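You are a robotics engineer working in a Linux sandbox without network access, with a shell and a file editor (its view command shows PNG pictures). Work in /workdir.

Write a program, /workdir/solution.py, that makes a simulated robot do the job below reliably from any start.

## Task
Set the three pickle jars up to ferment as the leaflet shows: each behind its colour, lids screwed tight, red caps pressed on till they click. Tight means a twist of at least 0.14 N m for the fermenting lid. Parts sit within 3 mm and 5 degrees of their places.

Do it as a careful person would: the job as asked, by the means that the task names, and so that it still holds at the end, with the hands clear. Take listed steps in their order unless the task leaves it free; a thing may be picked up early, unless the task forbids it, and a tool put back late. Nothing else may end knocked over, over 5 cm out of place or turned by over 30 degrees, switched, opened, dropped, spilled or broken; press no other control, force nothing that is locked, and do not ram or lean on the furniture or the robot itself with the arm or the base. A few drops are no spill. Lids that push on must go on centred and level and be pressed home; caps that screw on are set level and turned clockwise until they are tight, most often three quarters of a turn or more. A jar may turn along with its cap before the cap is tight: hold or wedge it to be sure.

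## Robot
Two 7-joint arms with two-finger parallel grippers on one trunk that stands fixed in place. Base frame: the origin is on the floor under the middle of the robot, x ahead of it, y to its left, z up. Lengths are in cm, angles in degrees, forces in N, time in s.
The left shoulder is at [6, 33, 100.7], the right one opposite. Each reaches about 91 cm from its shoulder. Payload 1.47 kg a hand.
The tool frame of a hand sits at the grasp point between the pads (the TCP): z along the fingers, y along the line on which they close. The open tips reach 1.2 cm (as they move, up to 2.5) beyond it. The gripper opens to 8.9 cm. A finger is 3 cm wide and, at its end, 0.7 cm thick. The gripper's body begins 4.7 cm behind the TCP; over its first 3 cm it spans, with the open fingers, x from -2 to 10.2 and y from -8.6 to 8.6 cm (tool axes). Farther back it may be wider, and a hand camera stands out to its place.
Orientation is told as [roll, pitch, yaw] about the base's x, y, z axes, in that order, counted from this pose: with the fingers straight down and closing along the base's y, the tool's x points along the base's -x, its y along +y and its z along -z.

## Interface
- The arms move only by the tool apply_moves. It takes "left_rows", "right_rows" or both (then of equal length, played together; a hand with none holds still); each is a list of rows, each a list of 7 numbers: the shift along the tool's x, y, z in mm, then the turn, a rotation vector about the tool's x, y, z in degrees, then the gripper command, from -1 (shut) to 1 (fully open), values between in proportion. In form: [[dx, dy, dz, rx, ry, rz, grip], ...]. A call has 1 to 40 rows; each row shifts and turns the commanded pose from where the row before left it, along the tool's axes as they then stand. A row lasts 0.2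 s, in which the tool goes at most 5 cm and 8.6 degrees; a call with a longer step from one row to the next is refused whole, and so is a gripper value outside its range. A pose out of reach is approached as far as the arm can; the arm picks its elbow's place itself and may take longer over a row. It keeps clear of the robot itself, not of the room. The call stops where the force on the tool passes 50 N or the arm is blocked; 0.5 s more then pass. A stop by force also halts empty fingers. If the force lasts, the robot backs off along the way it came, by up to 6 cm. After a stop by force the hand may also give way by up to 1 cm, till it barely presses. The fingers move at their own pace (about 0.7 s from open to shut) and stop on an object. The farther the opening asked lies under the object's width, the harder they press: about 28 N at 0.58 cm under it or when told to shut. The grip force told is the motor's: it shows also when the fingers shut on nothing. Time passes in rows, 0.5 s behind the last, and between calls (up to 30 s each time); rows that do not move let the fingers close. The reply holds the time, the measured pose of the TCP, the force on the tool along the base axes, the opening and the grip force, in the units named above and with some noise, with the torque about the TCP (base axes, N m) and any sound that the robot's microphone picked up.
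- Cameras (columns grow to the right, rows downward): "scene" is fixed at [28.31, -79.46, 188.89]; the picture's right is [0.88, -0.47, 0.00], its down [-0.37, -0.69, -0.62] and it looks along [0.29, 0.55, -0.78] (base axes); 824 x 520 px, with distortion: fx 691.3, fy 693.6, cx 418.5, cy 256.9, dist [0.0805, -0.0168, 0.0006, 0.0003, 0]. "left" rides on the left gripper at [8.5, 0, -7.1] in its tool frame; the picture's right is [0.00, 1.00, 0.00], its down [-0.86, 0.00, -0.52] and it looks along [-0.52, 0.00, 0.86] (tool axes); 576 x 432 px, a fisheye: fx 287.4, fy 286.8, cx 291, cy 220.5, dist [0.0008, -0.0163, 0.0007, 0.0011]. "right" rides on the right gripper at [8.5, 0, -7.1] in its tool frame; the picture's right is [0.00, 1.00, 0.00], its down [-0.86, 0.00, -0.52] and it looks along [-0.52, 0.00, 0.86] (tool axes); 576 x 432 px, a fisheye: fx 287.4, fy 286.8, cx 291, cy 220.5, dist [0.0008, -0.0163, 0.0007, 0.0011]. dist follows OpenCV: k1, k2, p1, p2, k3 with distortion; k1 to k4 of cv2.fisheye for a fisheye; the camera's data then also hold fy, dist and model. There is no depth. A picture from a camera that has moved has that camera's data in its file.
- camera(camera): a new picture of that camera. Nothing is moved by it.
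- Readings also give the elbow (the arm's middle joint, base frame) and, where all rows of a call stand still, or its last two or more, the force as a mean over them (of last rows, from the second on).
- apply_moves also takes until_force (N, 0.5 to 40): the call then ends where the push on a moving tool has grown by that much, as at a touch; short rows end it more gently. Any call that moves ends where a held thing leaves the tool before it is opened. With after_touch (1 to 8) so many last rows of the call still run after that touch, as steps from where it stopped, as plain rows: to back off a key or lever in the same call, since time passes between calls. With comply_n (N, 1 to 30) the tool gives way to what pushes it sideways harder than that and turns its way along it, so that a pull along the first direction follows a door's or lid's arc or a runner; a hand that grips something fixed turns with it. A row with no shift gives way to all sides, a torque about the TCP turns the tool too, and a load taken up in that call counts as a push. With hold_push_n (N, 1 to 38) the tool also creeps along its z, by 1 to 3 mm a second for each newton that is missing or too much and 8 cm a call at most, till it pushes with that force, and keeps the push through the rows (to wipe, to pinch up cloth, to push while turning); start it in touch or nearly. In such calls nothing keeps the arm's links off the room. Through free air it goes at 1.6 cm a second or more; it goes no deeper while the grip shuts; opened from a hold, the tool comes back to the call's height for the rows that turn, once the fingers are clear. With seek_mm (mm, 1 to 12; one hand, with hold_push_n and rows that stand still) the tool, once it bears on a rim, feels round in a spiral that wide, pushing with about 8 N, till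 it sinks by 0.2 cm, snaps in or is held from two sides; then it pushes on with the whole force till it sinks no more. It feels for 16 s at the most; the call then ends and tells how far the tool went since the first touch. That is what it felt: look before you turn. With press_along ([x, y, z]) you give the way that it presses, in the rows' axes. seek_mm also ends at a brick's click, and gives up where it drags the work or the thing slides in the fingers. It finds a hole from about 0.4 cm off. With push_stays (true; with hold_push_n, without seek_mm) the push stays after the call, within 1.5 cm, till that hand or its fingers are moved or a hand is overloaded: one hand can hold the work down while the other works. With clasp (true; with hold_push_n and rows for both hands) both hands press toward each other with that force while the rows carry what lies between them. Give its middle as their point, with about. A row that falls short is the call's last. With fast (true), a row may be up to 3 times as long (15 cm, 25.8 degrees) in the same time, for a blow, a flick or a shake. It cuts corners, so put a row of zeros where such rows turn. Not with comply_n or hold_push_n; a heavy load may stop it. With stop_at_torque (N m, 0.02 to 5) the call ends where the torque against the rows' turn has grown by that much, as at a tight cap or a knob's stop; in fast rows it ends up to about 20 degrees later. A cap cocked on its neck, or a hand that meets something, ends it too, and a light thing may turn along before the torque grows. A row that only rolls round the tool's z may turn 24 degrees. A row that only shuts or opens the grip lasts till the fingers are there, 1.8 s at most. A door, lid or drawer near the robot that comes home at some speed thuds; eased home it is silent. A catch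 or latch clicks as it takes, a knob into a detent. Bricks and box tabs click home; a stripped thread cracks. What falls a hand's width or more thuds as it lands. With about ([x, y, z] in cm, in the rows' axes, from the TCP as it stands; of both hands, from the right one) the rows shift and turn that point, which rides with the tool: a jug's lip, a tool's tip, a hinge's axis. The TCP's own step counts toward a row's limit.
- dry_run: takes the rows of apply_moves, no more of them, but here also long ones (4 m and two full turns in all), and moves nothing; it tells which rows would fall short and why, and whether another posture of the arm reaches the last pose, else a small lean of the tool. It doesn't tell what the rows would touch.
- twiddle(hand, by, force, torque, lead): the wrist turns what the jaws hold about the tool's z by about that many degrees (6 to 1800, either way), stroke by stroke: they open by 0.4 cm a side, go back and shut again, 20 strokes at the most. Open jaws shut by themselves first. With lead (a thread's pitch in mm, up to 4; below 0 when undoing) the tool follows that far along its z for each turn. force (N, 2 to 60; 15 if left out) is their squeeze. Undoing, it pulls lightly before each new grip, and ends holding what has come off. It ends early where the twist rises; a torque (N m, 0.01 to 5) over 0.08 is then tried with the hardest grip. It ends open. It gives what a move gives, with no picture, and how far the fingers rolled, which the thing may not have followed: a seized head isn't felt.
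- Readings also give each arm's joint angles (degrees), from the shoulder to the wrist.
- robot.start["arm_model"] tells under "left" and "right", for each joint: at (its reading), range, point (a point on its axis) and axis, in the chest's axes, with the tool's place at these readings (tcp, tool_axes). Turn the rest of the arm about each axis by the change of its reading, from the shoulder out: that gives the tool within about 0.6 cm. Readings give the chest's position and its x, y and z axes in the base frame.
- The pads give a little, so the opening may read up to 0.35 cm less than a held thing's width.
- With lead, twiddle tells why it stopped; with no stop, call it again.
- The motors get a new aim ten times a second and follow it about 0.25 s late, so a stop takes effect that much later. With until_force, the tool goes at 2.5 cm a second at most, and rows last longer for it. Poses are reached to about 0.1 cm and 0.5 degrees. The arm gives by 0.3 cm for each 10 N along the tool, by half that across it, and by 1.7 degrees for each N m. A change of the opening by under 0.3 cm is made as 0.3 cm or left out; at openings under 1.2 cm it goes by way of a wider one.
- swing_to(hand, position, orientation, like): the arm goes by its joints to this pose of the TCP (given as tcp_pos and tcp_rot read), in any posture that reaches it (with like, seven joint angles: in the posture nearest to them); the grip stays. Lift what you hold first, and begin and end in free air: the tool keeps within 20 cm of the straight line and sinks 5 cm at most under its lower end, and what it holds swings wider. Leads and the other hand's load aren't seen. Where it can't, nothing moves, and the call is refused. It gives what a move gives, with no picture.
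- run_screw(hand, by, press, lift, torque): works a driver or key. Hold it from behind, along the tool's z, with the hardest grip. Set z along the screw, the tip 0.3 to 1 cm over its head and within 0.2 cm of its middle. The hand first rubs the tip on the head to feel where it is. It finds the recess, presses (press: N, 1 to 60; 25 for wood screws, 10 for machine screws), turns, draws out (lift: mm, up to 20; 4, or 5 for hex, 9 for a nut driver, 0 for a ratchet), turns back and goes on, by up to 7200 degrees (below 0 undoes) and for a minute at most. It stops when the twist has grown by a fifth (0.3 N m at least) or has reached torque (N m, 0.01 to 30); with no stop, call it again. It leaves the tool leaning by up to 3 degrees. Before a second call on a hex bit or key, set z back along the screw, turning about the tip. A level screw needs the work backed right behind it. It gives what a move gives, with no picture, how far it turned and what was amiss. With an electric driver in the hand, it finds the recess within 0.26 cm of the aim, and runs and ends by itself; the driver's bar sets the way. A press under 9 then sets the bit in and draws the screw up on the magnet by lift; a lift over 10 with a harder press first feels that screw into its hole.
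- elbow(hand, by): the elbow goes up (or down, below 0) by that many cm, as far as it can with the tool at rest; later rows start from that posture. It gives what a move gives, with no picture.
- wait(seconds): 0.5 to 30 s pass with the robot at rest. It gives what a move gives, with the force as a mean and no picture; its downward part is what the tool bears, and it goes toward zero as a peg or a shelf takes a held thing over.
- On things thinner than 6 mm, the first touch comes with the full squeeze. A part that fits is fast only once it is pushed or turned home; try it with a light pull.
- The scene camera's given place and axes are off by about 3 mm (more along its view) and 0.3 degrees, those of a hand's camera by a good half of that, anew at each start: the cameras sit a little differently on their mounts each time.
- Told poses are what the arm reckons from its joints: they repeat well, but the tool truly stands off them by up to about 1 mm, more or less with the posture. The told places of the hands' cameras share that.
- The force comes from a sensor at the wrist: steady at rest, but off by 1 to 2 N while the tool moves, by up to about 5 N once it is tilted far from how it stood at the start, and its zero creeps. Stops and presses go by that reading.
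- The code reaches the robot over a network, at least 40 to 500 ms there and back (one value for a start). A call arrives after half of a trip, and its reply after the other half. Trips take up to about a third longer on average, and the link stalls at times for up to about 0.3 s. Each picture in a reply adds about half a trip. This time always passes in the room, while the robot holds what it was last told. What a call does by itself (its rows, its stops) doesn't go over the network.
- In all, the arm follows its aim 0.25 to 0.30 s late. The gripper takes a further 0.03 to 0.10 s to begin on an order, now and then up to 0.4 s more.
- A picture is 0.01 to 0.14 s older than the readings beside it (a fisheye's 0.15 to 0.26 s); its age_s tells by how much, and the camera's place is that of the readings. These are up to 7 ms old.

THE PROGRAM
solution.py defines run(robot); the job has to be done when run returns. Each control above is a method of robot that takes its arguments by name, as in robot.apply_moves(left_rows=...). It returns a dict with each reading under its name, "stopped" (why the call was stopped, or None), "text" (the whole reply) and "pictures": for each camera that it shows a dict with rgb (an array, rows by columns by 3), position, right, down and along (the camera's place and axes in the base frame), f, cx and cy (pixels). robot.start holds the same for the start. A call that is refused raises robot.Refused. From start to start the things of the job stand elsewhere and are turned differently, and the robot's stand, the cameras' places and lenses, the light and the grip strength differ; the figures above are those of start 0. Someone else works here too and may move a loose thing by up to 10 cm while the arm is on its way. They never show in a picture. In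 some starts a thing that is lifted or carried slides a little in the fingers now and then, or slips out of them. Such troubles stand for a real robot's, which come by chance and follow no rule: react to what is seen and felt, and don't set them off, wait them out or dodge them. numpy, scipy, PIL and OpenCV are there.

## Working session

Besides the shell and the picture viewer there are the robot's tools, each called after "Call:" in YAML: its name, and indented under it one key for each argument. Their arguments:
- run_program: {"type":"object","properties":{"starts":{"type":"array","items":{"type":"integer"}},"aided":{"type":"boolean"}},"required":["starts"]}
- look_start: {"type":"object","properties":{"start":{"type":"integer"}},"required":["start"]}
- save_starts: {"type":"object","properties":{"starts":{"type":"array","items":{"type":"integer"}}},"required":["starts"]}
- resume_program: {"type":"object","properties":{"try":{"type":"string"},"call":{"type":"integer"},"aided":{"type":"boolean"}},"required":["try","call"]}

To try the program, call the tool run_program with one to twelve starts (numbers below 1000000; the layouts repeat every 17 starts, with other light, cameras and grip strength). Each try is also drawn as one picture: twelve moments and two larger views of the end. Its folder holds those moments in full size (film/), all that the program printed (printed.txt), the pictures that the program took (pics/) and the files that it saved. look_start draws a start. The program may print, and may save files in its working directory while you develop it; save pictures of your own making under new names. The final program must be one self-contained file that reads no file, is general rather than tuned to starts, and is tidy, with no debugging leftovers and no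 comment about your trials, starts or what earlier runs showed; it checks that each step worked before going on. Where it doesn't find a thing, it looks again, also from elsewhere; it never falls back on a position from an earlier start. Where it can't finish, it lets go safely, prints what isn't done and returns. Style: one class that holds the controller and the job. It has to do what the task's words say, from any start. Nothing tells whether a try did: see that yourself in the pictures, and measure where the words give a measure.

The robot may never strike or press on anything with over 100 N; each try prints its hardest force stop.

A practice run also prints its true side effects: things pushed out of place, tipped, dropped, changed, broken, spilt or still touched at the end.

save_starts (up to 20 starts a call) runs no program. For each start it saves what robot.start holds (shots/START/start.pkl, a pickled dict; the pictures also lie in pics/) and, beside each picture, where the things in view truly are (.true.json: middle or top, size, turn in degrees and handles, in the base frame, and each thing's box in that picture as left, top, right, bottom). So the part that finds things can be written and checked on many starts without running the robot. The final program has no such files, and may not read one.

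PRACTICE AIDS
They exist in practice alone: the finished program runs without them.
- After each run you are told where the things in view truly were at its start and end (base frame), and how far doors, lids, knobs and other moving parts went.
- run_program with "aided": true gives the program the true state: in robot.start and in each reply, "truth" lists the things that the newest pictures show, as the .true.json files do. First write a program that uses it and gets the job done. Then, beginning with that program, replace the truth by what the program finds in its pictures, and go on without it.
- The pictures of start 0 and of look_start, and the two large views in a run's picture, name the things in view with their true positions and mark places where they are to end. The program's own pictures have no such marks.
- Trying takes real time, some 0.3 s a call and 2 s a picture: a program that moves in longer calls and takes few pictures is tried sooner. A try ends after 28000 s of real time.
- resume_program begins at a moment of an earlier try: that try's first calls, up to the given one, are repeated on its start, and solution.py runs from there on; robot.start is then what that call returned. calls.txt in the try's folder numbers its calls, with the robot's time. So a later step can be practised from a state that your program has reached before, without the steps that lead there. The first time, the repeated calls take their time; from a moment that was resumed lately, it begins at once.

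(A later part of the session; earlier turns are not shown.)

```bash
cd /workdir; sed -n 1,290p dev/src/f_job.py
```

```text
# ---------------------------------------------------------------- the controller and the job

TABLE_HEIGHT = 74.0
SIDE = {"left": 1, "right": -1}
# Rows of places from which the cameras look at the table: x and the hand's tilt.
SURVEYS = (((82, 20), (58, 25)), ((90, 32), (68, 18), (50, 35)), ((76, 10), (62, 40)))
# Steps forward and aside at which a part is tried in its seat.
PECKS = ((0, 0), (0.25, 0), (-0.25, 0), (0, 0.22), (0, -0.22), (0.5, 0), (-0.5, 0))
SNUG, TIGHT = 0.14, 0.27
THREAD_PITCH = 0.4
# How far off centre a float may hang, and the angle by which its stack is first leaned to bring it back.
FLOAT_PLAY, SWAY = 0.24, 2.15
TRIES = 10
EASY_POSTURE = [-22.0, 15.0, 0.0, 90.0, 0.0, 55.0, 0.0]
STILL = [0.0] * 6


class Fermenter:
    """Finds the parts with the hand cameras and stacks them on the stand, kind by kind."""

    def __init__(self, robot):
        self.robot, self.reply = robot, robot.start
        self.aims = {hand: self.pose(hand) for hand in SIDE}
        self.opening = dict.fromkeys(SIDE, OPEN)
        self.mount, self.gain = {}, {}
        self.parked = set()
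        self.scene = None
        self.grip = None
        self.finished = set()
        self.turned = dict.fromkeys(COLOURS, 0.0)
        self.mishaps = {kind: [] for kind in ORDER}
        self.heard = ""

    # ------------------------------------------------------------ readings and plain moves

    def pose(self, hand):
        R = Rotation.from_euler("xyz", self.reply[hand + "_tcp_rot"], degrees=True).as_matrix()
        return np.array(self.reply[hand + "_tcp_pos"]), R @ TOOL_DOWN

    def force(self, hand):
        return np.array(self.reply[hand + "_contact_force"])

    def rows_through(self, hand, poses, speed, spin):
        (p, R), rows = self.aims[hand], []
        for next_p, next_R in poses:
            turning = turn_vector(R.T @ next_R)
            count = int(max(np.linalg.norm(next_p - p) / speed, np.linalg.norm(turning) / spin)) + 1
            for _ in range(count):
                rows.append([*(10 * (next_p - p) @ R / count), *(turning / count)])
                R = R @ turn(turning / count)
            p = next_p
        return rows

    def play(self, hand, rows, **options):
        """Sends rows to one arm and tells why they were cut short, if they were."""
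        grip = float(np.clip(2 * self.opening[hand] / OPEN - 1, -1, 1))
        rows = [[float(value) for value in row] + [grip] for row in rows]
        for first in range(0, len(rows), 40):
            self.reply = self.robot.apply_moves(**{hand + "_rows": rows[first:first + 40]}, **options)
            self.heard += str(self.reply.get("heard", ""))
            if self.reply["stopped"]:
                break
        return self.reply["stopped"]

    def move(self, hand, poses, speed=2.5, spin=8.0, settle=0, **options):
        """Moves through poses, at most so many cm and degrees in a row."""
        self.parked.discard(hand)
        stopped = self.play(hand, self.rows_through(hand, poses, speed, spin) + [STILL] * settle, **options)
        self.aims[hand] = self.pose(hand) if stopped or self.fell_short() else poses[-1]
        return stopped

    def fell_short(self):
        return any("out of reach" in key for key in self.reply)

    def shift(self, hand, by, **options):
        p, R = self.aims[hand]
        return self.move(hand, [(p + by, R)], **options)

    def jaws(self, hand, opening):
        self.opening[hand] = min(opening, OPEN)
        self.play(hand, [STILL])
        return self.reply[hand + "_width"]

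    def travel(self, hand, p, R):
        """Brings a hand to a pose in free air, with the other one out of the way."""
        self.rest(but=hand)
        self.fly(hand, p, R)
        if self.is_off(hand, p, R, 0.2):
            self.aims[hand] = self.pose(hand)
            if self.move(hand, [(p, R)], speed=1.0, settle=1) or self.is_off(hand, p, R, 0.5):
                raise RuntimeError(f"the {hand} hand fell short of its goal")

    def is_loaded(self, hand):
        return self.grip is not None and self.grip.hand == hand

    def hand_cloud(self, hand):
        """Points on the hand and its load, in the tool frame."""
        load = solids(self.grip.held) if self.is_loaded(hand) else []
        return np.vstack([hand_points(round(self.reply[hand + "_width"], 1)), *load])

    def fly(self, hand, p, R):
        """Goes toward a pose, keeping the hand and its load over everything on the way."""
        maps = obstacles(self.scene) if self.scene else np.full((*GRID, len(MARGINS)), TABLE_HEIGHT + 15)
        margin = (2, 0.9) if self.is_loaded(hand) else (3, 1.4)
        poses = route(hand, self.aims[hand], (p, R), self.hand_cloud(hand), maps, *margin)
        stopped = self.move(hand, poses[:1] + poses[::2] + poses[-2:], settle=1)
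        if stopped:
            raise RuntimeError(f"the {hand} hand was stopped on its way: {stopped}")
        if np.linalg.norm(self.force(hand)) > 10:
            self.shift(hand, 3 * Z)
            raise RuntimeError(f"the {hand} hand touched something on its way")

    def is_off(self, hand, p, R, within):
        now_p, now_R = self.pose(hand)
        return np.linalg.norm(now_p - p) > within or np.linalg.norm(turn_vector(now_R.T @ R)) > 4 * within

    def trim(self, hand, point, goal, within=0.04):
        """Nudges the hand sideways till a point of the tool frame is plumb over a goal."""
        for _ in range(4):
            p, R = self.pose(hand)
            miss = (goal - p - R @ point) * [1, 1, 0]
            if np.linalg.norm(miss) < within:
                break
            self.play(hand, [[*(7 * miss @ R), 0, 0, 0], STILL])

    def swing(self, hand, p, R):
        """Takes an arm by its joints to a pose, in an easy posture; tells whether there was a way."""
        angles = Rotation.from_matrix(R @ TOOL_DOWN).as_euler("xyz", degrees=True).tolist()
        try:
            self.reply = self.robot.swing_to(hand=hand, position=p.tolist(), orientation=angles, like=EASY_POSTURE)
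        except self.robot.Refused:
            return False
        self.aims[hand] = self.pose(hand)
        return True

    def park(self, hand, high_up=False):
        """Brings an arm to its resting place, and there into an easy posture; a load keeps its tilt."""
        p, R = np.array([61.0, 56.0 * SIDE[hand], 104.0]), aim(22 * SIDE[hand], 10)
        if self.is_loaded(hand):
            now = self.aims[hand][1]
            R = turn((heading(R[:, 1]) - heading(now[:, 1])) * Z) @ now
        if not (high_up and self.swing(hand, p, R)):
            self.fly(hand, p, R)
            if self.is_off(hand, p, R, 6.0):
                self.shift(hand, (p[2] + 4 - self.pose(hand)[0][2]) * Z)
            if not self.swing(hand, p, R) and self.is_off(hand, p, R, 6.0):
                raise RuntimeError(f"the {hand} arm does not get to its resting place")
        self.parked.add(hand)

    def rest(self, but=None):
        for hand in set(SIDE) - {but} - self.parked:
            self.park(hand)

    def unwind(self):
        """Parks an arm whose shoulder or forearm has wound itself up."""
        for hand in set(SIDE) - self.parked:
            joints = np.abs(self.reply[hand + "_joint angles"])
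            if joints[2] > 40 or joints[4] > 90:
                self.park(hand)

    # ------------------------------------------------------------ looking

    def snapshot(self, hand):
        picture = self.robot.camera(camera=hand)["pictures"][hand]
        return picture, *self.pose(hand), self.reply[hand + "_width"]

    def look(self, hand):
        return make_view(*self.snapshot(hand), self.mount[hand], self.gain[hand])

    def sweep(self, rows):
        """Pictures of the whole table; the first sweep also calibrates the cameras."""
        views = []
        height = 110.0 if self.scene and max(self.scene.built.values()) > 2 else 106.0
        for hand, columns in (("right", [-40, -22, -4]), ("left", [50, 32, 14])):
            shots = []
            for x, tilt in rows:
                for y in columns:
                    p, R = np.array([x, y, height]) - aim(0, tilt) @ CAMERA, aim(0, tilt)
                    while posture(hand, p, R)[0] > LONGEST_STRETCH - 1:
                        p -= X
                    self.travel(hand, p, R)
                    if self.opening[hand] < OPEN:
                        self.jaws(hand, OPEN)
                    shots.append(self.snapshot(hand))
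                columns.reverse()
            if hand not in self.mount:
                raw = [make_view(*shot, np.zeros(6), 1.0) for shot in shots]
                self.mount[hand], self.gain[hand] = mount_error(raw), white_balance(raw)
            views += [make_view(*shot, self.mount[hand], self.gain[hand]) for shot in shots]
        return views

    def look_at_stand(self, offset, tilt, hand=None):
        """A view from a place in the stand's frame, by the hand that is at work unless one is named."""
        stand = self.scene.stand
        hand = hand or min(SIDE, key=lambda hand: hand in self.parked)
        R = aim(heading(stand.p - SHOULDER[hand]), tilt)
        self.travel(hand, stand.p + stand.R @ offset - R @ CAMERA, R)
        self.jaws(hand, OPEN)
        return self.look(hand)

    def survey(self, least):
        """Finds everything anew, by at least so many sweeps and by more while something is missing."""
        built = self.scene.built if self.scene else dict.fromkeys(COLOURS, 0)
        views = [self.look_at_stand(40 * Z, 25)] if self.scene else []
        for count, rows in enumerate(SURVEYS, 1):
            views += self.sweep(rows)
            scene = read_scene(views, built) if count >= least else None
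            if scene:
                self.scene = scene
                found = len(scene.loose) + sum(scene.built.values())
                doubts = count == 1 and not all(getattr(part, "sure", True) for part in scene.loose)
                if found == len(ORDER) * len(COLOURS) and not doubts:
                    break
        if not scene:
            raise RuntimeError("the stand is not to be seen")

    def confirm(self, part, views, least):
        """Measures a loose part where it was last seen; the newest view has to show it."""
        seen = fit_resting(part, views, rise=0.06)
        if agreement(seen, views[-1:]) < least or not right_colour(seen, views):
            raise RuntimeError(f"the {part.kind} is not where it was")
        part.p, part.R = seen.p, seen.R

    def look_with_load(self, views, lead=0.1):
        """Adds a view to some others, and measures in them how the held part sits in the fingers."""
        hand, held = self.grip.hand, self.grip.as_taken
        if self.reply[hand + "_width"] < 2 * RADIUS[held.kind] - 0.55:
            raise RuntimeError(f"the {held.kind} has left the fingers")
        views.append(self.look(hand))
        self.grip.held = fit_held(held, views, lead)

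    def past_load(self, view):
        held = self.grip.held
        return without(view, [moved(held, view.p + view.R @ held.p, view.R @ held.R)])

    def held_foot(self):
        p, R = self.pose(self.grip.hand)
        return p + R @ self.grip.held.p

    # ------------------------------------------------------------ taking and setting down

    def pick(self, grasp):
        hand, part, width = grasp.hand, grasp.part, 2 * RADIUS[grasp.part.kind]
        p, R = grasp_pose(grasp)
        rise = min(np.vstack(solids(part))[:, 2].max() + 1.5 - (p + hand_points(width) @ R.T)[:, 2].min(), 7.0)
        self.travel(hand, p + rise * Z, R)
        self.jaws(hand, width + grasp.room)
        views = [self.look(hand)]
        self.confirm(part, views, 0.8 * LEAST_SCORE)
        p, R = grasp_pose(grasp)
        if self.move(hand, [(p + (rise - 1) * Z, R), (p, R)], speed=0.5, settle=1, until_force=6):
            raise RuntimeError(f"something is in the way of the fingers at the {part.kind}")
        views.append(self.look(hand))
        self.confirm(part, views, 0.45 * LEAST_SCORE)
        self.trim(hand, 0 * Z, grasp_pose(grasp)[0], within=0.1)
        if abs(self.jaws(hand, width - 0.9) - width + 0.1) > 0.4:
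            self.jaws(hand, width + grasp.room)
            raise RuntimeError(f"the fingers did not close on the {part.kind}")
        p, R = self.pose(hand)
        held = moved(part, turn(grasp.skew * Z) @ (part.p - p) @ R * [1, 0, 1], grasp.held.R)
        self.grip = Record(hand=hand, part=part, held=held, as_taken=held, cost=0.0, view=views[-1])
        self.scene.loose = others(self.scene, part)

    def carry(self, p, R):
        self.travel(self.grip.hand, *tool_pose(self.grip.held, p, R))

    def lower(self, z, force):
        """Lowers the held part to a height or till it bears; tells how far over that height it is."""
        speed = 0.06 if self.grip.held.kind == "cap" else 0.2
        self.shift(self.grip.hand, (z - self.held_foot()[2]) * Z, speed=speed, until_force=force)
        return self.held_foot()[2] - z

    def let_go(self):
        """Opens the fingers and lifts them off the part."""
        hand, held = self.grip.hand, self.grip.held
        p, R = self.pose(hand)
        part = moved(held, p + R @ held.p, R @ held.R)
        self.grip = None
        width = self.jaws(hand, 2 * RADIUS[part.kind] + JAW_ROOM)
        tips = p + np.vstack(finger_pieces(width)) @ R.T
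        self.shift(hand, (np.vstack(solids(part))[:, 2].max() + 1.5 - tips[:, 2].min()) * Z, speed=1.0, settle=1)
        return part

    def set_down(self, move):
        """Puts the held part on a free place."""
        self.carry(move.p + 4 * Z, move.R)
        self.look_with_load([], lead=0.15)
        self.carry(move.p + 3.5 * Z, move.R)
        if all(self.lower(move.p[2] - 0.4, force) > 1.2 for force in (2.0, 3.5)):
```

```bash
cd /workdir; sed -n 290,545p dev/src/f_job.py; cat dev/src/z_debug.py
```

```text
        if all(self.lower(move.p[2] - 0.4, force) > 1.2 for force in (2.0, 3.5)):
            self.shift(self.grip.hand, 2 * Z)
            self.scene.fixed.append(moved(self.grip.part, move.p, move.R))
            raise RuntimeError("something is in the way at the free place")
        part = self.let_go()
        self.scene.loose.append(changed(part, p=np.r_[part.p[:2], move.p[2]], R=move.R, settled=True))

    # ------------------------------------------------------------ seating the parts

    def measure_top(self, colour, views):
        """The part that bears the next one at a colour, or the empty pocket, as the views show it."""
        count, top = self.scene.built[colour], bearer(self.scene, colour)
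        jars = [seat(self.scene, other, "jar") for other in COLOURS if other != colour and self.scene.built[other]]
        seen = fit_widely(top, [without(self.past_load(view), jars if count < 2 else []) for view in views])
        if seen.score < 0.6 * LEAST_SCORE:
            raise RuntimeError(f"the {top.kind} is not where it was")
        if count:
            return seen
        self.scene.stand = seen
        return seat(self.scene, colour, "jar")

    def vantage(self, p, R, target):
        """A small, free step from a pose of the tool after which the camera sees a target past the load."""
        hand, view, maps = self.grip.hand, self.past_load(self.grip.view), obstacles(self.scene)
        forward, steps = unit(np.cross(Z, R[:, 1])), []
        asides = -3.5 * forward, -3.5 * self.scene.stand.R[:, 1], 0 * Z, 2.5 * forward, 3 * R[:, 1], -3 * R[:, 1]
        for aside, up in product(asides, (1.5, 4.0)):
            step = aside + max(depths(maps, p + aside + self.hand_cloud(hand) @ R.T)[0] + 0.7, up) * Z
            edges = np.vstack(list(outline(target, (p + step + R @ CAMERA - target.p) @ target.R).values()))
            local = (target.p + edges[:, 0] @ target.R.T - p - step) @ R
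            excess = max(posture(hand, p + step, R)[0] - LONGEST_STRETCH, 0)
            steps.append((0.02 * step[2] + 0.005 * len(steps) + excess
                          - visible(view, view.p + local @ view.R.T).mean(), step))
        return min(steps, key=lambda pair: pair[0])[1]

    def line_up(self, move, lead):
        """The place just over its seat for the held part, going by what the hand's camera shows of both."""
        kind, views = self.grip.held.kind, []
        over = seat(self.scene, move.colour, kind, TOUCH).p + Z
        for offset in (self.vantage(*tool_pose(self.grip.held, over, move.R), bearer(self.scene, move.colour)), 0 * Z):
            self.carry(over + offset, move.R)
            self.look_with_load(views, lead)
            below = self.measure_top(move.colour, views)
            over[:2] = below.p[:2]
            if kind == "jar":
                move.R = below.R
        return over - 0.3 * Z

    def insert(self, move):
        """Lowers the held part into its seat, trying a little to each side if it bears on a rim."""
        hand, kind = self.grip.hand, self.grip.held.kind
        beyond = 0.0 if kind == "float" else 0.4
        for lead, pecks in ((0.1, PECKS[:1]), (0.04, PECKS), (0.04, PECKS)):
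            over = self.line_up(move, lead)
            goal, sideways = seat(self.scene, move.colour, kind, RELEASE).p[2], self.aims[hand][1][:, 1]
            for forward, aside in pecks:
                spot = over + forward * np.cross(Z, sideways) + aside * sideways
                self.move(hand, [tool_pose(self.grip.held, spot, move.R)], speed=0.3, settle=1)
                self.trim(hand, self.grip.held.p, spot)
                if any(self.lower(goal - beyond, force) < beyond + 0.6 for force in (3.0, 5.0)):
                    return
                self.shift(hand, (over[2] - self.held_foot()[2]) * Z, speed=0.5)
        raise RuntimeError(f"the {kind} does not go into its seat")

    def press(self, hand, most, click=False):
        """Pushes straight down, by steps, up to a force or a click, and then eases off."""
        self.play(hand, [STILL] * 2)
        (start, R), rest, self.heard = self.pose(hand), self.force(hand), ""
        for _ in range(16):
            push, p = self.force(hand) - rest, self.pose(hand)[0]
            if push[2] > most - 1 or (click and self.clicked()) or p[2] < start[2] - 1.0:
                break
            aside = (0.5 * (start - p) + 0.04 * push) * [1, 1, 0]
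            if self.shift(hand, aside - min(0.4, (most - push[2]) / 12) * Z, speed=0.2, settle=2):
                break
        self.move(hand, [(np.r_[start[:2], self.pose(hand)[0][2]], R)], speed=0.3, settle=1)
        return self.clicked()

    def clicked(self):
        return "snap" in self.heard or "click" in self.heard

    def seat_part(self, move):
        hand, kind = self.grip.hand, self.grip.held.kind
        self.insert(move)
        self.finished.discard((move.colour, kind))
        if kind == "lid":
            self.turned[move.colour] = 0.0
        if kind == "airlock":
            self.press(hand, 8)
        if kind == "cap" and self.press(hand, 26, click=True):
            self.finished.add((move.colour, "cap"))
        self.heard = ""
        self.let_go()
        self.scene.built[move.colour] += 1
        seen = fit_widely(seat(self.scene, move.colour, kind, RELEASE if kind == "lid" else SEAT), [self.look(hand)])
        if seen.score < 0.6 * LEAST_SCORE or "thud" in self.heard:
            raise RuntimeError(f"the {kind} does not show in its seat")
        if kind == "jar" and label_contrast(seen, [self.look_at_stand((0, -14, 26), 53)], []) < LABEL_CONTRAST:
            raise RuntimeError("the jar's label does not show in front")

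    def twist(self, hand, axis):
        """The torque on the resting hand about the upright line through a point."""
        lever = (self.pose(hand)[0] - axis) / 100
        return self.reply[hand + "_ft_torque"][2] + np.cross(lever, self.force(hand))[2]

    def turn_tight(self, hand, axis, rest, room):
        """Turns the gripped lid on by small steps; tells whether it came to bear the tight twist."""
        (p, R), angle = self.aims[hand], 0.0
        while angle < room:
            angle += np.clip(25 * (TIGHT - self.twist(hand, axis) + rest) - 2, 1.0, 3.0)
            self.move(hand, [(axis + turn(-angle * Z) @ (p - axis), turn(-angle * Z) @ R)], settle=5)
            if self.twist(hand, axis) - rest > TIGHT:
                return True
        return False

    def tighten(self, colour):
        """Screws a lid down in strokes till the twist shows that it is tight."""
        lid = seat(self.scene, colour, "lid", RELEASE)
        stroke = best_stroke(self.scene, colour, set(SIDE) - self.parked)
        hand, width, first = stroke.hand, 2 * RADIUS["lid"], stroke.spins[0]

        def at(spin, rise=0.0):
            sunk = THREAD_PITCH * min(self.turned[colour] + first - spin, 360) / 360
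            return tool_pose(stroke.held, lid.p + (rise - sunk) * Z, turn(spin * Z))

        self.travel(hand, *at(first, 4.0))
        self.jaws(hand, width + JAW_ROOM)
        views = []
        for rise in (3.0, 0.0):
            views.append(self.look(hand))
            seen = fit_resting(lid, views, rise=0.3)
            if agreement(seen, views[-1:]) < LEAST_SCORE:
                raise RuntimeError("the lid is not on its jar")
            lid.p[:2] = seen.p[:2]
            if self.move(hand, [at(first, rise), at(first)], speed=0.5, settle=1, until_force=6):
                raise RuntimeError("something is in the way of the fingers at the lid")
        for _ in range(int(1000 / (first - stroke.spins[-1]))):
            self.move(hand, [at(first)], settle=6)
            rest, before = self.twist(hand, lid.p), self.pose(hand)[1]
            if abs(self.jaws(hand, width - 0.9) - width + 0.1) > 0.4:
                raise RuntimeError("the fingers did not close on the lid")
            snug = self.move(hand, [at(spin, -0.1) for spin in stroke.spins[:-1]], spin=5.1, stop_at_torque=SNUG)
            angle = (30 - turn_vector(self.pose(hand)[1] @ before.T)[2]) % 360 - 30
            tight = snug and self.turn_tight(hand, lid.p, rest, min(first - stroke.spins[-1] - angle, 30))
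            self.jaws(hand, width + JAW_ROOM)
            if tight:
                self.finished.add((colour, "lid"))
                self.shift(hand, 4 * Z)
                return
            self.move(hand, [at(spin) for spin in stroke.spins[::-1] if first - spin < angle + 5])
            self.turned[colour] += angle
        raise RuntimeError("the lid does not get tight")

    def press_cap(self, colour):
        """Presses a cap home with the tips of the shut fingers."""
        cap = seat(self.scene, colour, "cap")
        hand, tip, R = best_press(self.scene, colour)
        self.travel(hand, cap.p + (HEIGHT["cap"] + 3) * Z - tip, R)
        self.jaws(hand, OPEN)
        cap = fit_widely(cap, [self.look(hand)])
        if cap.score < LEAST_SCORE:
            raise RuntimeError("the cap is not on its airlock")
        self.jaws(hand, 0.0)
        top = cap.p + HEIGHT["cap"] * Z - tip
        self.move(hand, [(top + Z, R), (top - 0.5 * Z, R)], speed=0.3, until_force=3)
        clicked = self.press(hand, 40, click=True)
        self.shift(hand, 3 * Z)
        if not clicked:
            raise RuntimeError("the cap did not click")
        self.finished.add((colour, "cap"))

    def sway(self, colour, toward, by):
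        """Leans a stack a little by its cap and lets it settle back, which shifts its float the other way."""
        cap = seat(self.scene, colour, "cap")
        self.pick(grasps(cap, seat_maps(self.scene, cap, colour), pads_along=toward)[0])
        edge = seat(self.scene, colour, "jar").p + 2.3 * toward
        (p, R), leaning = self.aims[self.grip.hand], turn(by * np.cross(Z, toward))
        self.move(self.grip.hand, [(edge + leaning @ (p - edge), leaning @ R)], speed=0.2, settle=3)
        self.let_go()

    # ------------------------------------------------------------ the job

    def undone(self):
        """What is left to do, in the leaflet's order: a colour, a kind and whether it is in place."""
        return [(colour, kind, self.scene.built[colour] > rank) for rank, kind in enumerate(ORDER)
                for colour in COLOURS if self.scene.built[colour] <= rank
                or (kind in ("lid", "cap") and (colour, kind) not in self.finished)]

    def step(self):
        self.unwind()
        tasks = self.undone()
        kind = tasks[0][1]
        for colour, other, in_place in tasks:
            if other == kind and in_place:
                return self.tighten(colour) if kind == "lid" else self.press_cap(colour)
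        for part in self.scene.loose:
            part.mishaps = self.mishaps[part.kind]
        move = next_move(self.scene, kind)
        if not move:
            raise RuntimeError(f"there is no way to bring the next {kind} to its seat")
        try:
            self.pick(move.grasp)
            return self.seat_part(move) if move.colour else self.set_down(move)
        except RuntimeError:
            move.grasp.part.mishaps.append((move.grasp.hand, move.grasp.lean))
            raise

    def free_hands(self):
        """Sets down what is still held and takes the hands away, high over whatever may have moved."""
        if self.grip:
            hand, held = self.grip.hand, self.grip.held
            if self.jaws(hand, self.opening[hand]) > 2 * RADIUS[held.kind] - 0.55:
                self.unwind()
                move = move_aside(self.scene, self.grip.part, self.grip)
                self.set_down(move or self.grip.part)
            self.grip = None
        if self.scene:
            self.scene.floor = np.maximum(self.scene.floor, np.float32(self.scene.table + 11))
        self.rest()

    def inspect(self):
        """Checks the finished stacks from two sides and centres their floats; tells where that failed."""
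        angles, last = dict.fromkeys(COLOURS, SWAY), dict.fromkeys(COLOURS, 0 * Z)
        for attempt in range(TRIES + 1):
            views = [self.look_at_stand((-13 * SIDE[hand], -15, 28), 60, hand) for hand in SIDE]
            offsets = {colour: float_offset(self.scene, colour, views) for colour in COLOURS}
            astray = [colour for colour in COLOURS if np.linalg.norm(offsets[colour]) > FLOAT_PLAY]
            self.rest()
            if not astray or attempt == TRIES:
                return astray
            for colour in astray:
                angles[colour] = min(angles[colour] + 0.15 * np.sign(offsets[colour] @ last[colour]), 1.25 * SWAY)
                last[colour] = unit(offsets[colour])
                self.sway(colour, last[colour], angles[colour])

    def run(self):
        for hand in SIDE:
            self.park(hand, high_up=True)
        for attempt in range(TRIES + 1):
            try:
                self.free_hands()
                if attempt < TRIES:
                    self.survey(1 if attempt < 2 else 2)
                    while self.undone():
                        self.step()
                    astray = " and ".join(self.inspect())
                    return print(f"Not done: float off centre at {astray}" if astray else "All three jars are set up.")
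            except (RuntimeError, self.robot.Refused) as trouble:
                print("Trouble:", trouble)
        left = self.undone() if self.scene else [(colour, "jar", False) for colour in COLOURS]
        print("Not done:", ", ".join(f"{kind} at {colour} not {'fast' if there else 'in place'}"
                                     for colour, kind, there in left))


def run(robot):
    Fermenter(robot).run()


# ================================================================ development logging
import pickle, builtins, traceback, time as _time
np.set_printoptions(precision=2, suppress=True, linewidth=200)
_S = Record(truth=[], n=0, looks=[], calls=0, quiet=0, k=0, all={}, first=1)
def _log(*a):
    with open("log.txt", "a") as f: builtins.print(*a, file=f)
def print(*a):
    _log("PRINT", *a); builtins.print(str(" ".join(map(str, a)))[-110:])
_NAME = {'cap':'dust cap','float':'airlock float','lid':'fermenting lid','airlock':'airlock','stand':'jar stand','purple':'red cabbage jar','orange':'carrot jar','green':'gherkin jar'}
def _err(part):
    C = [t for t in _S.truth if t['name'] == _NAME.get(part.colour or part.kind)]
    s = f"{part.colour or ''}{part.kind} {middle(part)} sc {getattr(part,'score',0):.2f} tilt {angle_between(part.R[:,2],Z):.1f}"
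    if not C: return s
    t = min(C, key=lambda t: np.linalg.norm(t['centre'] - middle(part)))
    return s + f" ERR {middle(part) - t['centre']} ttilt {t['tilt']}" + (f" dyaw {wrap(heading(part.R[:,0]) - t['yaw']):.1f}" if part.kind in ('jar', 'stand') else f" tyaw {t['yaw']}")
class _Robot:
    def __init__(s, r): s.r = r; s.start = r.start; s.Refused = r.Refused
    def __getattr__(s, name):
        def call(**kw):
            _S.calls += 1
            try: L = getattr(s.r, name)(**kw)
            except s.Refused as e: _log("  REFUSED", name, e); raise
            if name == 'camera':
                _S.truth = L.get('truth') or []; _S.n = _S.calls; _S.k += 1
                for t in _S.truth: _S.all[t['name'], round(t['centre'][0]), round(t['centre'][1])] = t
                return L
            h = kw.get('hand') or ('left' if 'left_rows' in kw else 'right')
            extra = {k[:50]: str(v)[:70] for k, v in L.items() if not k.startswith(('left_', 'right_', 'chest')) and k not in ('text', 'truth', 'pictures', 'time', 'stopped') and 'joints allow' not in k and 'stopped' not in k}
            _log(f"  .{_S.calls} t{L['time']:.0f} {name[:2]} {h[0]}{len(kw.get(h+'_rows',[]))}", *[f"{k[:5]}={v}" for k, v in kw.items() if np.isscalar(v) and k != 'hand'], np.array(L[h+'_tcp_pos']), L[h+'_tcp_rot'], 'F', L[h+'_contact_force'], 'T', L[h+'_ft_torque'], 'w', L[h+'_width'], 'q', [round(q) for q in L[h+'_joint angles']], (L['stopped'] or '')[8:100], extra or '')
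            if WATCH and L[h+'_tcp_pos'][2] > 90:
                T = s.r.camera(camera=h).get('truth'); _S.calls += 1; _S.k += 1
                near = [t for t in T if np.linalg.norm(np.subtract(t['centre'], L[h+'_tcp_pos'])[:2]) < 3 and t['centre'][2] > 78]
                _log('    WATCH', *[f"{t['name'][-5:]} {t['centre']} t{t['tilt']} y{t['yaw']:.0f}" for t in near])
            return L
        return call
def _wrap_method(name, before=None, after=None):
    f = getattr(Fermenter, name)
    def g(self, *a, **k):
        if before: _log(name.upper(), before(self, *a, **k))
        r = f(self, *a, **k)
        if after:
            t = after(self, r, *a, **k)
            if t: _log(' ' + name, t)
        return r
    setattr(Fermenter, name, g)
def _wrap_function(name, after):
    f = globals()[name]
    def g(*a, **k):
        r = f(*a, **k); t = after(r, *a, **k)
        if t: _log(' ' + name, f'#{_S.n}', t)
        return r
    globals()[name] = g
def _keep(tag, part, views, start=None):
    _S.looks.append((tag, part, [v.n for v in views], start, _S.truth))
def _fit_resting(r, part, views, rise=0.5):
    if not _S.quiet:
        _keep('rest', r, views, part); return _err(r) + f" moved {r.p - part.p}"
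_fit_widely = fit_widely
def fit_widely(part, views, *a, **k):
    _S.quiet += 1; r = _fit_widely(part, views, *a, **k); _S.quiet -= 1
    if not _S.quiet: _log(' fw', f'#{_S.n}', _fit_resting(r, part, views))
    return r
def _fit_held(r, held, views, *a):
    view = views[-1]
    w = moved(r, view.p + view.R @ r.p, view.R @ r.R); _keep('held', w, [view], held)
    return _err(w) + f" slid {r.p - held.p} {turn_vector(r.R @ held.R.T)[1]:.1f}"
_shots = {}
def _make_view(r, picture, p, R, width, mount, gain):
    r.n = picture['n']; _shots[r.n] = ({k: v for k, v in picture.items() if k != 'rgb'}, p, R, width, mount, gain)
_wrap_function('fit_resting', _fit_resting); _wrap_function('fit_held', _fit_held); _wrap_function('make_view', _make_view)
_read_scene = read_scene
def read_scene(views, *a):
    _S.quiet = 1; sc = _read_scene(views, *a); _S.quiet = 0
    if sc:
        _log('SCENE', [v.n for v in views], sc.built, *[f"\n    {p.colour or ''}{p.kind} {middle(p)} {p.score:.2f} {'L' * int(is_lying(p))} {getattr(p, 'sure', '')}" for p in [sc.stand] + sc.fixed + sc.loose])
        pickle.dump(sc, open(f'scene{"" if _S.first else _S.calls}.pkl', 'wb'))
        if _S.first and _S.all: pickle.dump(list(_S.all.values()), open('truth0.pkl', 'wb'))
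        _S.first = 0
    return sc
def _snap(self, r, hand): r[0]['n'] = _S.n; r[0]['k'] = _S.k; r[0]['hand'] = hand
_wrap_method('snapshot', after=_snap)
_wrap_method('pick', lambda s, g: f"{g.part.colour or ''}{g.part.kind} {middle(g.part)} {g.hand} lean {g.lean} {g.skew or ''} cost {g.cost:.1f}")
_wrap_method('set_down', lambda s, m: f"{m.p}")
_wrap_method('line_up', lambda s, m, *a: m.colour)
_wrap_method('tighten', lambda s, c: c); _wrap_method('press_cap', lambda s, c: c); _wrap_method('press', lambda s, *a, **k: a)
_wrap_method('turn_tight', after=lambda s, r, h, axis, rest, room: f"{r} {s.twist(h, axis) - rest:.2f} turned {[round(v) for v in s.turned.values()]} room {room:.0f}")
_wrap_method('lower', after=lambda s, r, *a, **k: f"{r:.2f} foot {s.held_foot()}")
def _step(s):
    pickle.dump({k: v for k, v in vars(s).items() if k not in ('robot', 'reply')}, open(f'state{_S.calls}.pkl', 'wb')) if STATES else 0
    return f'after call {_S.calls}'
_wrap_method('step', _step)
STATES = 0; RESUME = None; WATCH = 0
def run(robot):
    try:
        f = Fermenter(_Robot(robot))
        if RESUME:
            import zlib, base64
            vars(f).update(pickle.loads(zlib.decompress(base64.b64decode(RESUME))))
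            try:
                while f.undone(): f.step()
            except RuntimeError as e: print('FAILED', e)
        else: f.run()
    except Exception: print("CRASH", traceback.format_exc())
    _shots[-1] = ({'k': _S.k},)
    pickle.dump((_shots, _S.looks), open('looks.pkl', 'wb')); _log('END cpu', _time.process_time())
```

```bash
cd /workdir; ls runs | tail -30; cat dev/slips.py; cat dev/sub.py; cat dev/t3.py; cat dev/lib.py; cat dev/log.sh
```

```text
016_start4
017_start118
018_start118
019_start118
020_start115
020_start119
020_start120
020_start121
020_start122
020_start123
020_start126
020_start128
020_start129
020_start133
021_start129
022_start129
023_start129
024_start121
025_start204
025_start205
025_start206
025_start207
025_start208
025_start209
025_start210
025_start211
025_start212
025_start213
025_start214
025_start215
import re,glob,sys,numpy as np
for f in sorted(glob.glob('runs/0*/log.txt')):
    if f[5:8]<sys.argv[1]: continue
    pick='';n=0;said=0
    for l in open(f):
        if l.startswith('PICK'): pick=' '.join(l.split()[1:2]+l.split()[-4:-2]);n=0;said=0
        m=re.match(r'\s+\.(\d+) t(\d+) \w\w [lr](\d+).*?(\[.*?\]).* F (\[.*?\]).* w ([\d.]+)',l)
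        if m: n+=1
        if m and 'left the tool' in l: print(f[5:-8],pick,'OUT call',m[1],'+%d'%n,m[4],re.search(r'row \d+',l)[0],'of',m[3])
        if 'has left the fingers' in l: print(f[5:-8],pick,'GONE +%d'%n)
        m=re.search(r'fit_held #(\d+).* sc ([\d.]+).*slid \[(.*?)\] (\S+)',l)
        if m and not said:
            s=np.linalg.norm([float(x) for x in m[3].split()])
            if s>.35: print(f[5:-8],pick,'slid %.1f'%s,m[4],'sc',m[2],'+%d'%n,*re.findall(r'ERR \[.*?\] ttilt \d+',l));said=1
def sub(f,a,b,n=1):
    f='/workdir/dev/src/'+f if '/' not in f else f
    s=open(f).read(); assert a in s,(f,a[:80]); assert n==0 or s.count(a)==n,(f,s.count(a),a[:80]); open(f,'w').write(s.replace(a,b))
def between(f,a,b,new):
    f='/workdir/dev/src/'+f
    s=open(f).read(); i=s.index(a); j=s.index(b,i+1) if b else len(s); open(f,'w').write(s[:i]+new+s[j:])
import sys,time; sys.path.insert(0,'dev')
import lib; from lib import *
from multiprocessing import Pool
cv2.setNumThreads(1)
def simulate(sc):
    o='';t0=time.time()
    for n in range(30):
        r=min(sc.built.values())
        if r==5: break
        m=next_move(sc,ORDER[r])
        if not m: o+=f' STUCK {ORDER[r]} {[np.round(middle(p)[:2]) for p in sc.loose if p.kind==ORDER[r]]}';break
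        p=m.grasp.part;sc.loose=others(sc,p);g=m.grasp
        if m.colour: sc.built[m.colour]+=1;o+=f" {p.kind[0].upper()}{m.colour[0]}:{g.hand[0]}{g.lean}:{m.cost:.0f}"
        else:
            q=moved(p,m.p,m.R);q.settled=True;sc.loose.append(q);o+=f" <{p.kind}{np.round(middle(p)[:2])}{'SL'[int(is_lying(p))]}>{np.round(middle(q)[:2])}{'SL'[int(is_lying(q))]} {g.hand[0]}{g.lean}:{g.cost:.0f}/{m.cost:.0f}>"
    return o+' %.0fs'%(time.time()-t0)
def scene(s):
    if os.path.exists(f'dev/scene{s}.pkl'): return pickle.load(open(f'dev/scene{s}.pkl','rb'))
    K=pickle.load(open(f'runs/009_start{s}/found.pkl','rb'));st=[k for k in K if k.kind=='stand'][0]
    for k in K:
        if k.kind=='mat': k.p[2]=st.p[2]
    return Record(table=st.p[2],floor=np.full(GRID,st.p[2],np.float32),stand=st,fixed=[k for k in K if k.kind in('mat','rack','leaflet')],loose=[k for k in K if k.kind in RADIUS],built=dict.fromkeys(COLOURS,0))
def one(s): return f'{s}'+simulate(scene(s))
if __name__=='__main__':
    for o in Pool(2).imap(one,sys.argv[1:] or range(12)): print(o)
import glob, os, pickle, sys
_d=os.path.dirname(os.path.abspath(__file__))
for _f in sorted(glob.glob(_d+'/src/[a-y]_*.py')): exec(compile(open(_f).read(),_f,'exec'))
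from cam import survey, tile
def load(run):
    V,T=survey(run);out=[]
    for vs in (V[:6],V[6:]):
        views=[make_view(v,*v['pose'],OPEN,np.zeros(6),1) for v in vs]
        e,g=mount_error(views),white_balance(views)
        out+=[make_view(v,*v['pose'],OPEN,e,g) for v in vs]
    return out,T
NAME={'cap':'dust cap','float':'airlock float','lid':'fermenting lid','airlock':'airlock','stand':'jar stand','purple':'red cabbage jar','orange':'carrot jar','green':'gherkin jar'}
def vs_truth(part,T):
    n=NAME.get(part.colour if part.kind=='jar' else part.kind);C=[t for t in T if t['name']==n]
    if not C: return None,np.zeros(3)
    t=min(C,key=lambda t:np.linalg.norm(t['centre']-middle(part)));return t,middle(part)-t['centre']
def draw(view,parts,at=None,size=50,zoom=4,name=None):
    im=np.clip(view.rgb[...,::-1],0,255).astype(np.uint8) if name is None else np.clip(filtered(view,name)*2.5,0,255).astype(np.uint8)[...,None].repeat(3,2)
    c=project(view,middle(parts[0]) if at is None else at)
    M=np.array([[zoom,0,(size-c[0])*zoom],[0,zoom,(size-c[1])*zoom]]);im=cv2.warpAffine(im,M,(int(2*size*zoom),)*2,flags=cv2.INTER_CUBIC)
    for part in parts:
        f=match_edges(part,view,2)
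        if f:
            for q,o,w in zip(project(view,f[0]),f[2],f[3]):
                w=w*np.exp(-(o/2)**2);cv2.circle(im,tuple(int(round(x)) for x in M@[*q,1]),1,(255*(1-w),255*w,255*(1-w)),-1)
    return im
np.set_printoptions(precision=2,suppress=True,linewidth=170)
def thaw(f):
    D=pickle.load(open(f,'rb'))
    for d in D: d.v.rgb,d.v.open,d.v.clear=map(np.float32,(d.v.rgb,d.v.open,d.v.clear))
    return D
#!/bin/bash
# log.sh run [from to]: without calls, or all lines between two call numbers
f=/workdir/runs/$1/log.txt
if [ -z "$2" ]; then grep -v '^  \.\|^    \|^STEP' $f; else awk -v a=$2 -v b=$3 '/^  \.[0-9]/{n=substr($1,2)+0} n>=a&&n<=b' $f | sed 's/ q \[[^]]*\]//'; fi | sed 's/, / /g; s/  */ /g; s/\[ /[/g; s/ \]/]/g; s/fit_resting/fr/; s/fit_held/fh/; s/ tilt 0.0//; s/ ttilt 0//; s/\b0\././g' | cut -c1-${W:-170}
```

```bash
cd /workdir; W=170 dev/log.sh 025_start204 40 75 | head -70; echo ......; W=170 dev/log.sh 025_start210 25 62 | head -70
```

```text
 .40 t112 ap l21 until=2.0 [59.76 8.07 79.08] [.0 24.2 165.0] F [.5 .2 -.6] T [-.02 .03 .0] w 2.13 in row 21 (left hand): the force on the tool changed by as much as was 
 lower .54 foot [60.01 8. 74.09]
 .41 t113 ap l1 [59.74 8.08 79.08] [.0 24.2 165.0] F [.5 .2 -.9] T [-.04 .02 -.01] w 3.08 
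 .42 t114 ap l4 [59.62 8.05 81.97] [.0 24.2 165.0] F [.4 .5 -1.2] T [-.08 .0 -.03] w 3.12 
STEP after call 42
PICK purplejar [75.52 21.62 80.08] left lean 8 cost 1.0
 .43 t120 ap l20 [75.38 21.68 88.81] [.3 8.1 -179.8] F [.1 .4 -.5] T [-.04 .01 -.01] w 3.12 
 .44 t121 ap l1 [75.38 21.68 88.82] [.3 8.1 -179.8] F [.1 .3 -.3] T [-.04 .01 .0] w 6.69 
 fr #45 purplejar [75.58 21.55 80.07] sc .70 moved [.06 -.07 -.01]
 .46 t125 ap l15 until=6 [75.53 21.58 82.74] [.3 8.1 -179.8] F [.0 .1 -.3] T [-.02 .0 .0] w 6.73 
 fr #47 purplejar [75.58 21.54 80.03] sc .69 moved [. -.01 -.05]
 .48 t126 ap l1 [75.54 21.55 82.77] [.4 8.1 -179.3] F [-.3 -.2 .4] T [-.15 -.07 -.01] w 5.81 
LINE_UP purple
 .49 t130 ap l13 [68.09 9.28 87.53] [.0 8.0 176.5] F [.2 .0 -4.0] T [.0 .02 .01] w 5.81 
 fh #50 purplejar [68.12 9.28 84.79] sc .57 slid [. . .] .0
 fw #50 stand [71.22 .86 75.65] sc .15 moved [1.28 -.06 .]
PRINT Trouble: the stand is not where it was
 .51 t131 ap l1 [68.09 9.28 87.53] [.0 8.0 176.5] F [.1 .0 -3.9] T [.0 .01 .01] w 5.81 
SET_DOWN [70. 22. 74.95]
 .52 t134 ap l11 [69.89 22.02 86.59] [.1 8.0 179.9] F [.1 -.3 -3.8] T [.04 .0 .01] w 5.81 
 fh #53 purplejar [69.92 22.02 83.85] sc .57 tilt .1 slid [. . .] .0
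 .54 t137 ap l6 [69.94 22. 86.13] [.1 8.0 179.9] F [.0 -.2 -3.8] T [.02 .01 .02] w 5.81 
 .55 t141 ap l20 until=2.0 [69.86 22.03 82.78] [.1 8.0 179.9] F [.8 .1 -3.0] T [-.02 .01 .01] w 5.81 in row 20 (left hand): the force on the tool changed by as much as wa
 lower .49 foot [69.89 22.02 75.04]
 .56 t142 ap l1 [69.88 22.03 82.8] [.2 8.1 179.9] F [.0 -.1 .0] T [.01 .01 .01] w 6.76 
 .57 t144 ap l7 [69.93 22.07 88.66] [.2 8.1 179.9] F [-.1 .2 -.4] T [-.01 -.02 .0] w 6.76 
 .58 t152 ap l35 [60.92 55.92 104.02] [-.2 10.2 -158.1] F [.2 -.2 -.3] T [.04 .04 .01] w 6.76 
 .59 t154 sw l0 [60.95 56.02 104.03] [-.1 9.9 -158.0] F [.2 .0 -.4] T [.02 .03 .01] w 6.76 
 .60 t160 ap l28 [65.78 2.99 103.96] [-.1 25.2 153.1] F [.3 .3 -1.2] T [-.07 -.03 -.01] w 6.76 
 .61 t161 ap l1 [65.79 3. 103.95] [-.1 25.2 153.1] F [.3 .1 -1.2] T [-.05 -.04 .0] w 8.89 
 .63 t168 ap l28 [61.06 55.94 103.94] [.2 10.0 -158.1] F [.3 .0 -.3] T [.0 .04 .02] w 8.89 
 .64 t169 sw l0 [61. 56.03 103.96] [.2 10.0 -158.1] F [.2 .2 -.1] T [-.02 .03 .01] w 8.89 
 .65 t172 ap r15 [76.5 -40.02 96.42] [-.2 20.0 179.6] F [-.2 .5 -.2] T [-.06 -.05 -.04] w 8.89 
 .67 t176 ap r13 [76.5 -21.99 96.37] [-.2 19.9 180.0] F [.1 .4 .2] T [-.03 .02 -.02] w 8.89 
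 .69 t180 ap r13 [75.45 -4.04 96.39] [-.2 19.9 180.0] F [.0 .7 .2] T [-.08 -.01 -.04] w 8.89 
 .71 t183 ap r15 [53.35 -3.96 95.93] [-.2 24.9 179.8] F [.0 .7 .4] T [-.07 .01 -.05] w 8.89 
 .73 t187 ap r13 [53.29 -22.04 95.89] [-.2 25.1 -180.0] F [.0 .8 .5] T [-.09 .03 -.05] w 8.89 
 .75 t190 ap r13 [53.32 -40. 95.88] [-.2 25.0 180.0] F [.1 .6 .1] T [-.06 .02 -.05] w 8.89 
......
 .25 t52 ap l15 [53.33 14.02 95.93] [.1 25.1 179.9] F [.3 .2 -.5] T [-.05 .01 -.02] w 8.88 
 .27 t56 ap l13 [53.36 32.04 95.92] [.0 25.1 179.8] F [.1 .3 -.5] T [-.05 -.02 -.02] w 8.88 
 .29 t60 ap l13 [53.38 50.09 95.95] [.0 25.0 -180.0] F [.1 .2 -.5] T [-.04 -.02 -.01] w 8.88 
SCENE [4 7 9 11 13 15 19 21 24 26 28 30] {'purple': 0 'orange': 0 'green': 0} 
 stand [68.02 16.22 75.71] .87 
 leaflet [94.72 -12.03 74.46] .79 
 mat [68.5 -11.95 74.51] .71 
 mat [68.99 44.96 74.51] .59 
 rack [77.03 -11.98 76.] .83 
 purplejar [75.22 35.96 80.17] .63 True 
 orangejar [74.72 54.29 80.18] .63 True 
 greenjar [74.97 45.08 80.21] .58 True 
 lid [63.02 44.78 76.45] .87 
 lid [63.27 35.58 76.47] .87 
 lid [62.75 53.99 76.47] .87 
 cap [62.14 -18.14 75.79] .78 
 cap [61.03 -4.45 75.82] .77 
 cap [61.03 -11.95 75.81] .75 
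 float [60.64 -29.31 75.85] .74 
 float [84.02 -25.17 75.83] .73 
 float [68.54 -11.94 76.86] .69 
 airlock [85.87 -7.81 75.61] .59 L 
 airlock [51.93 -9.23 78.71] .42 
 airlock [55.25 2.13 78.7] .41 
STEP after call 30
PICK greenjar [74.97 45.08 80.21] left lean 8 cost .9
 .31 t92 ap l15 [75.01 45.07 88.98] [.0 7.9 -177.5] F [.1 -.1 -.2] T [.0 .01 .0] w 8.88 
 .32 t93 ap l1 [75. 45.07 88.98] [.0 7.9 -177.5] F [.1 .0 -.4] T [-.01 .01 .0] w 6.68 
 fr #33 greenjar [75.03 45.05 80.21] sc .68 moved [.05 -.03 -.01]
 .34 t97 ap l15 until=6 [75.12 45.05 82.8] [.0 7.9 -178.0] F [.3 .3 -.2] T [-.04 .05 .0] w 6.68 
 fr #35 greenjar [75.02 45.03 80.18] sc .59 moved [-.01 -.02 -.03]
 .36 t98 ap l2 [75. 45.03 82.83] [.0 8.0 -178.0] F [.2 .2 -.3] T [-.03 .02 .0] w 6.68 
 .37 t100 ap l1 [75.01 45.01 82.85] [.0 8.0 -178.0] F [1.2 .2 -.4] T [-.12 .01 .02] w 5.8 
LINE_UP green
 .38 t105 ap l25 [65.35 8.16 87.58] [.1 8.0 177.3] F [.2 .2 -4.0] T [-.02 .02 .0] w 5.8 
 fh #39 greenjar [65.36 8.15 84.91] sc .58 tilt .1 slid [. . .] .0
 fw #39 stand [68.01 16.21 75.8] sc .88 moved [-.01 -.01 .09]
 .40 t108 ap l8 [68.85 7.99 86.07] [.1 8.0 177.3] F [-.1 .3 -3.7] T [-.05 -.02 -.01] w 5.8 
 fh #41 greenjar [68.86 7.98 83.4] sc .58 tilt .1 slid [. . .] .0
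 fw #41 stand [68.01 16.19 75.82] sc .89 moved [. -.02 .02]
 .42 t110 ap l3 [68.87 7.98 85.83] [.1 8.0 177.3] F [.1 .2 -4.0] T [-.04 .0 .0] w 5.8 
 .43 t114 ap l18 until=3.0 [68.87 7.94 82.85] [.0 8.0 177.3] F [.6 .0 -2.8] T [-.03 .01 -.01] w 5.8 in row 18 (left hand): the force on the tool changed by as much as was
 lower .46 foot [68.88 7.94 75.18]
 .44 t115 ap l1 [68.84 7.96 82.88] [.0 8.0 177.3] F [.3 .5 -.4] T [-.07 .04 -.01] w 6.76 
 .45 t117 ap l7 [68.87 8.01 88.71] [.0 8.0 177.3] F [.3 .2 -.3] T [-.03 .05 -.01] w 6.76 
 fw #46 greenjar [68.73 7.99 80.13] sc .68 moved [-.13 .05 .01]
 .47 t120 ap l12 [54.53 16.73 89.04] [.7 53.1 165.5] F [.4 .7 -.5] T [-.1 -.02 -.09] w 6.76 
 .48 t122 ap l1 [54.53 16.69 89.03] [.3 53.1 165.2] F [.3 .5 -.2] T [-.07 .01 -.07] w 8.88 
STEP after call 49
PICK purplejar [75.22 35.96 80.17] left lean 8 cost .2
 .50 t126 ap l17 [75.12 35.98 88.86] [.1 7.9 -178.2] F [.1 -.1 -.6] T [.01 .01 .0] w 8.88 
 .51 t127 ap l1 [75.12 35.98 88.86] [.1 7.9 -178.2] F [.0 -.1 -.6] T [.0 -.02 .0] w 6.68 
 fr #52 purplejar [75.27 35.85 80.16] sc .71 moved [.05 -.11 -.01]
 .53 t131 ap l15 until=6 [75.25 35.87 82.71] [.1 7.9 -177.7] F [.2 .2 -.4] T [-.02 .02 .0] w 6.68 
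 fr #54 purplejar [75.28 35.82 80.14] sc .62 moved [.01 -.03 -.02]
 .55 t132 ap l1 [75.24 35.83 82.7] [.2 7.9 -177.7] F [.3 -.1 .1] T [-.08 .07 -.01] w 5.84 
LINE_UP purple
 .56 t136 ap l14 [66.13 24.47 87.71] [-.2 8.2 177.5] F [1.2 .8 3.7] T [.19 -.07 -.03] w 5.16 
PRINT Trouble: the jar has left the fingers
 .57 t137 ap l1 [66.13 24.45 87.71] [-.3 8.2 177.5] F [1.3 1.0 3.1] T [.22 -.11 -.03] w 5.16 
 .58 t139 ap l32 [65.85 26.11 89.85] [.6 8.3 178.6] F [.3 -.7 .1] T [-.06 -.03 -.01] w 4.88 in row 4 (left hand): the held thing left the tool; the commanded pose is now 
PRINT Trouble: the left hand was stopped on its way: stopped in row 4 (left hand): the held thing left the tool; the commanded pose is now the measured one
 .59 t146 ap l31 [61.02 55.92 104.] [-.1 9.8 -157.9] F [-.1 .2 -.2] T [-.03 -.01 -.01] w 4.88 
 .60 t147 sw l0 [61. 56. 103.98] [.0 9.8 -157.9] F [.1 .3 -.5] T [-.04 .01 -.01] w 4.88 
 .61 t152 ap l22 [63.37 17.38 104.06] [-.2 25.0 164.8] F [.1 .4 -.5] T [-.08 -.01 -.03] w 4.88 
 .62 t154 ap l1 [63.36 17.39 104.06] [-.2 25.0 164.8] F [.2 .4 -.5] T [-.09 .0 -.04] w 8.88 
```

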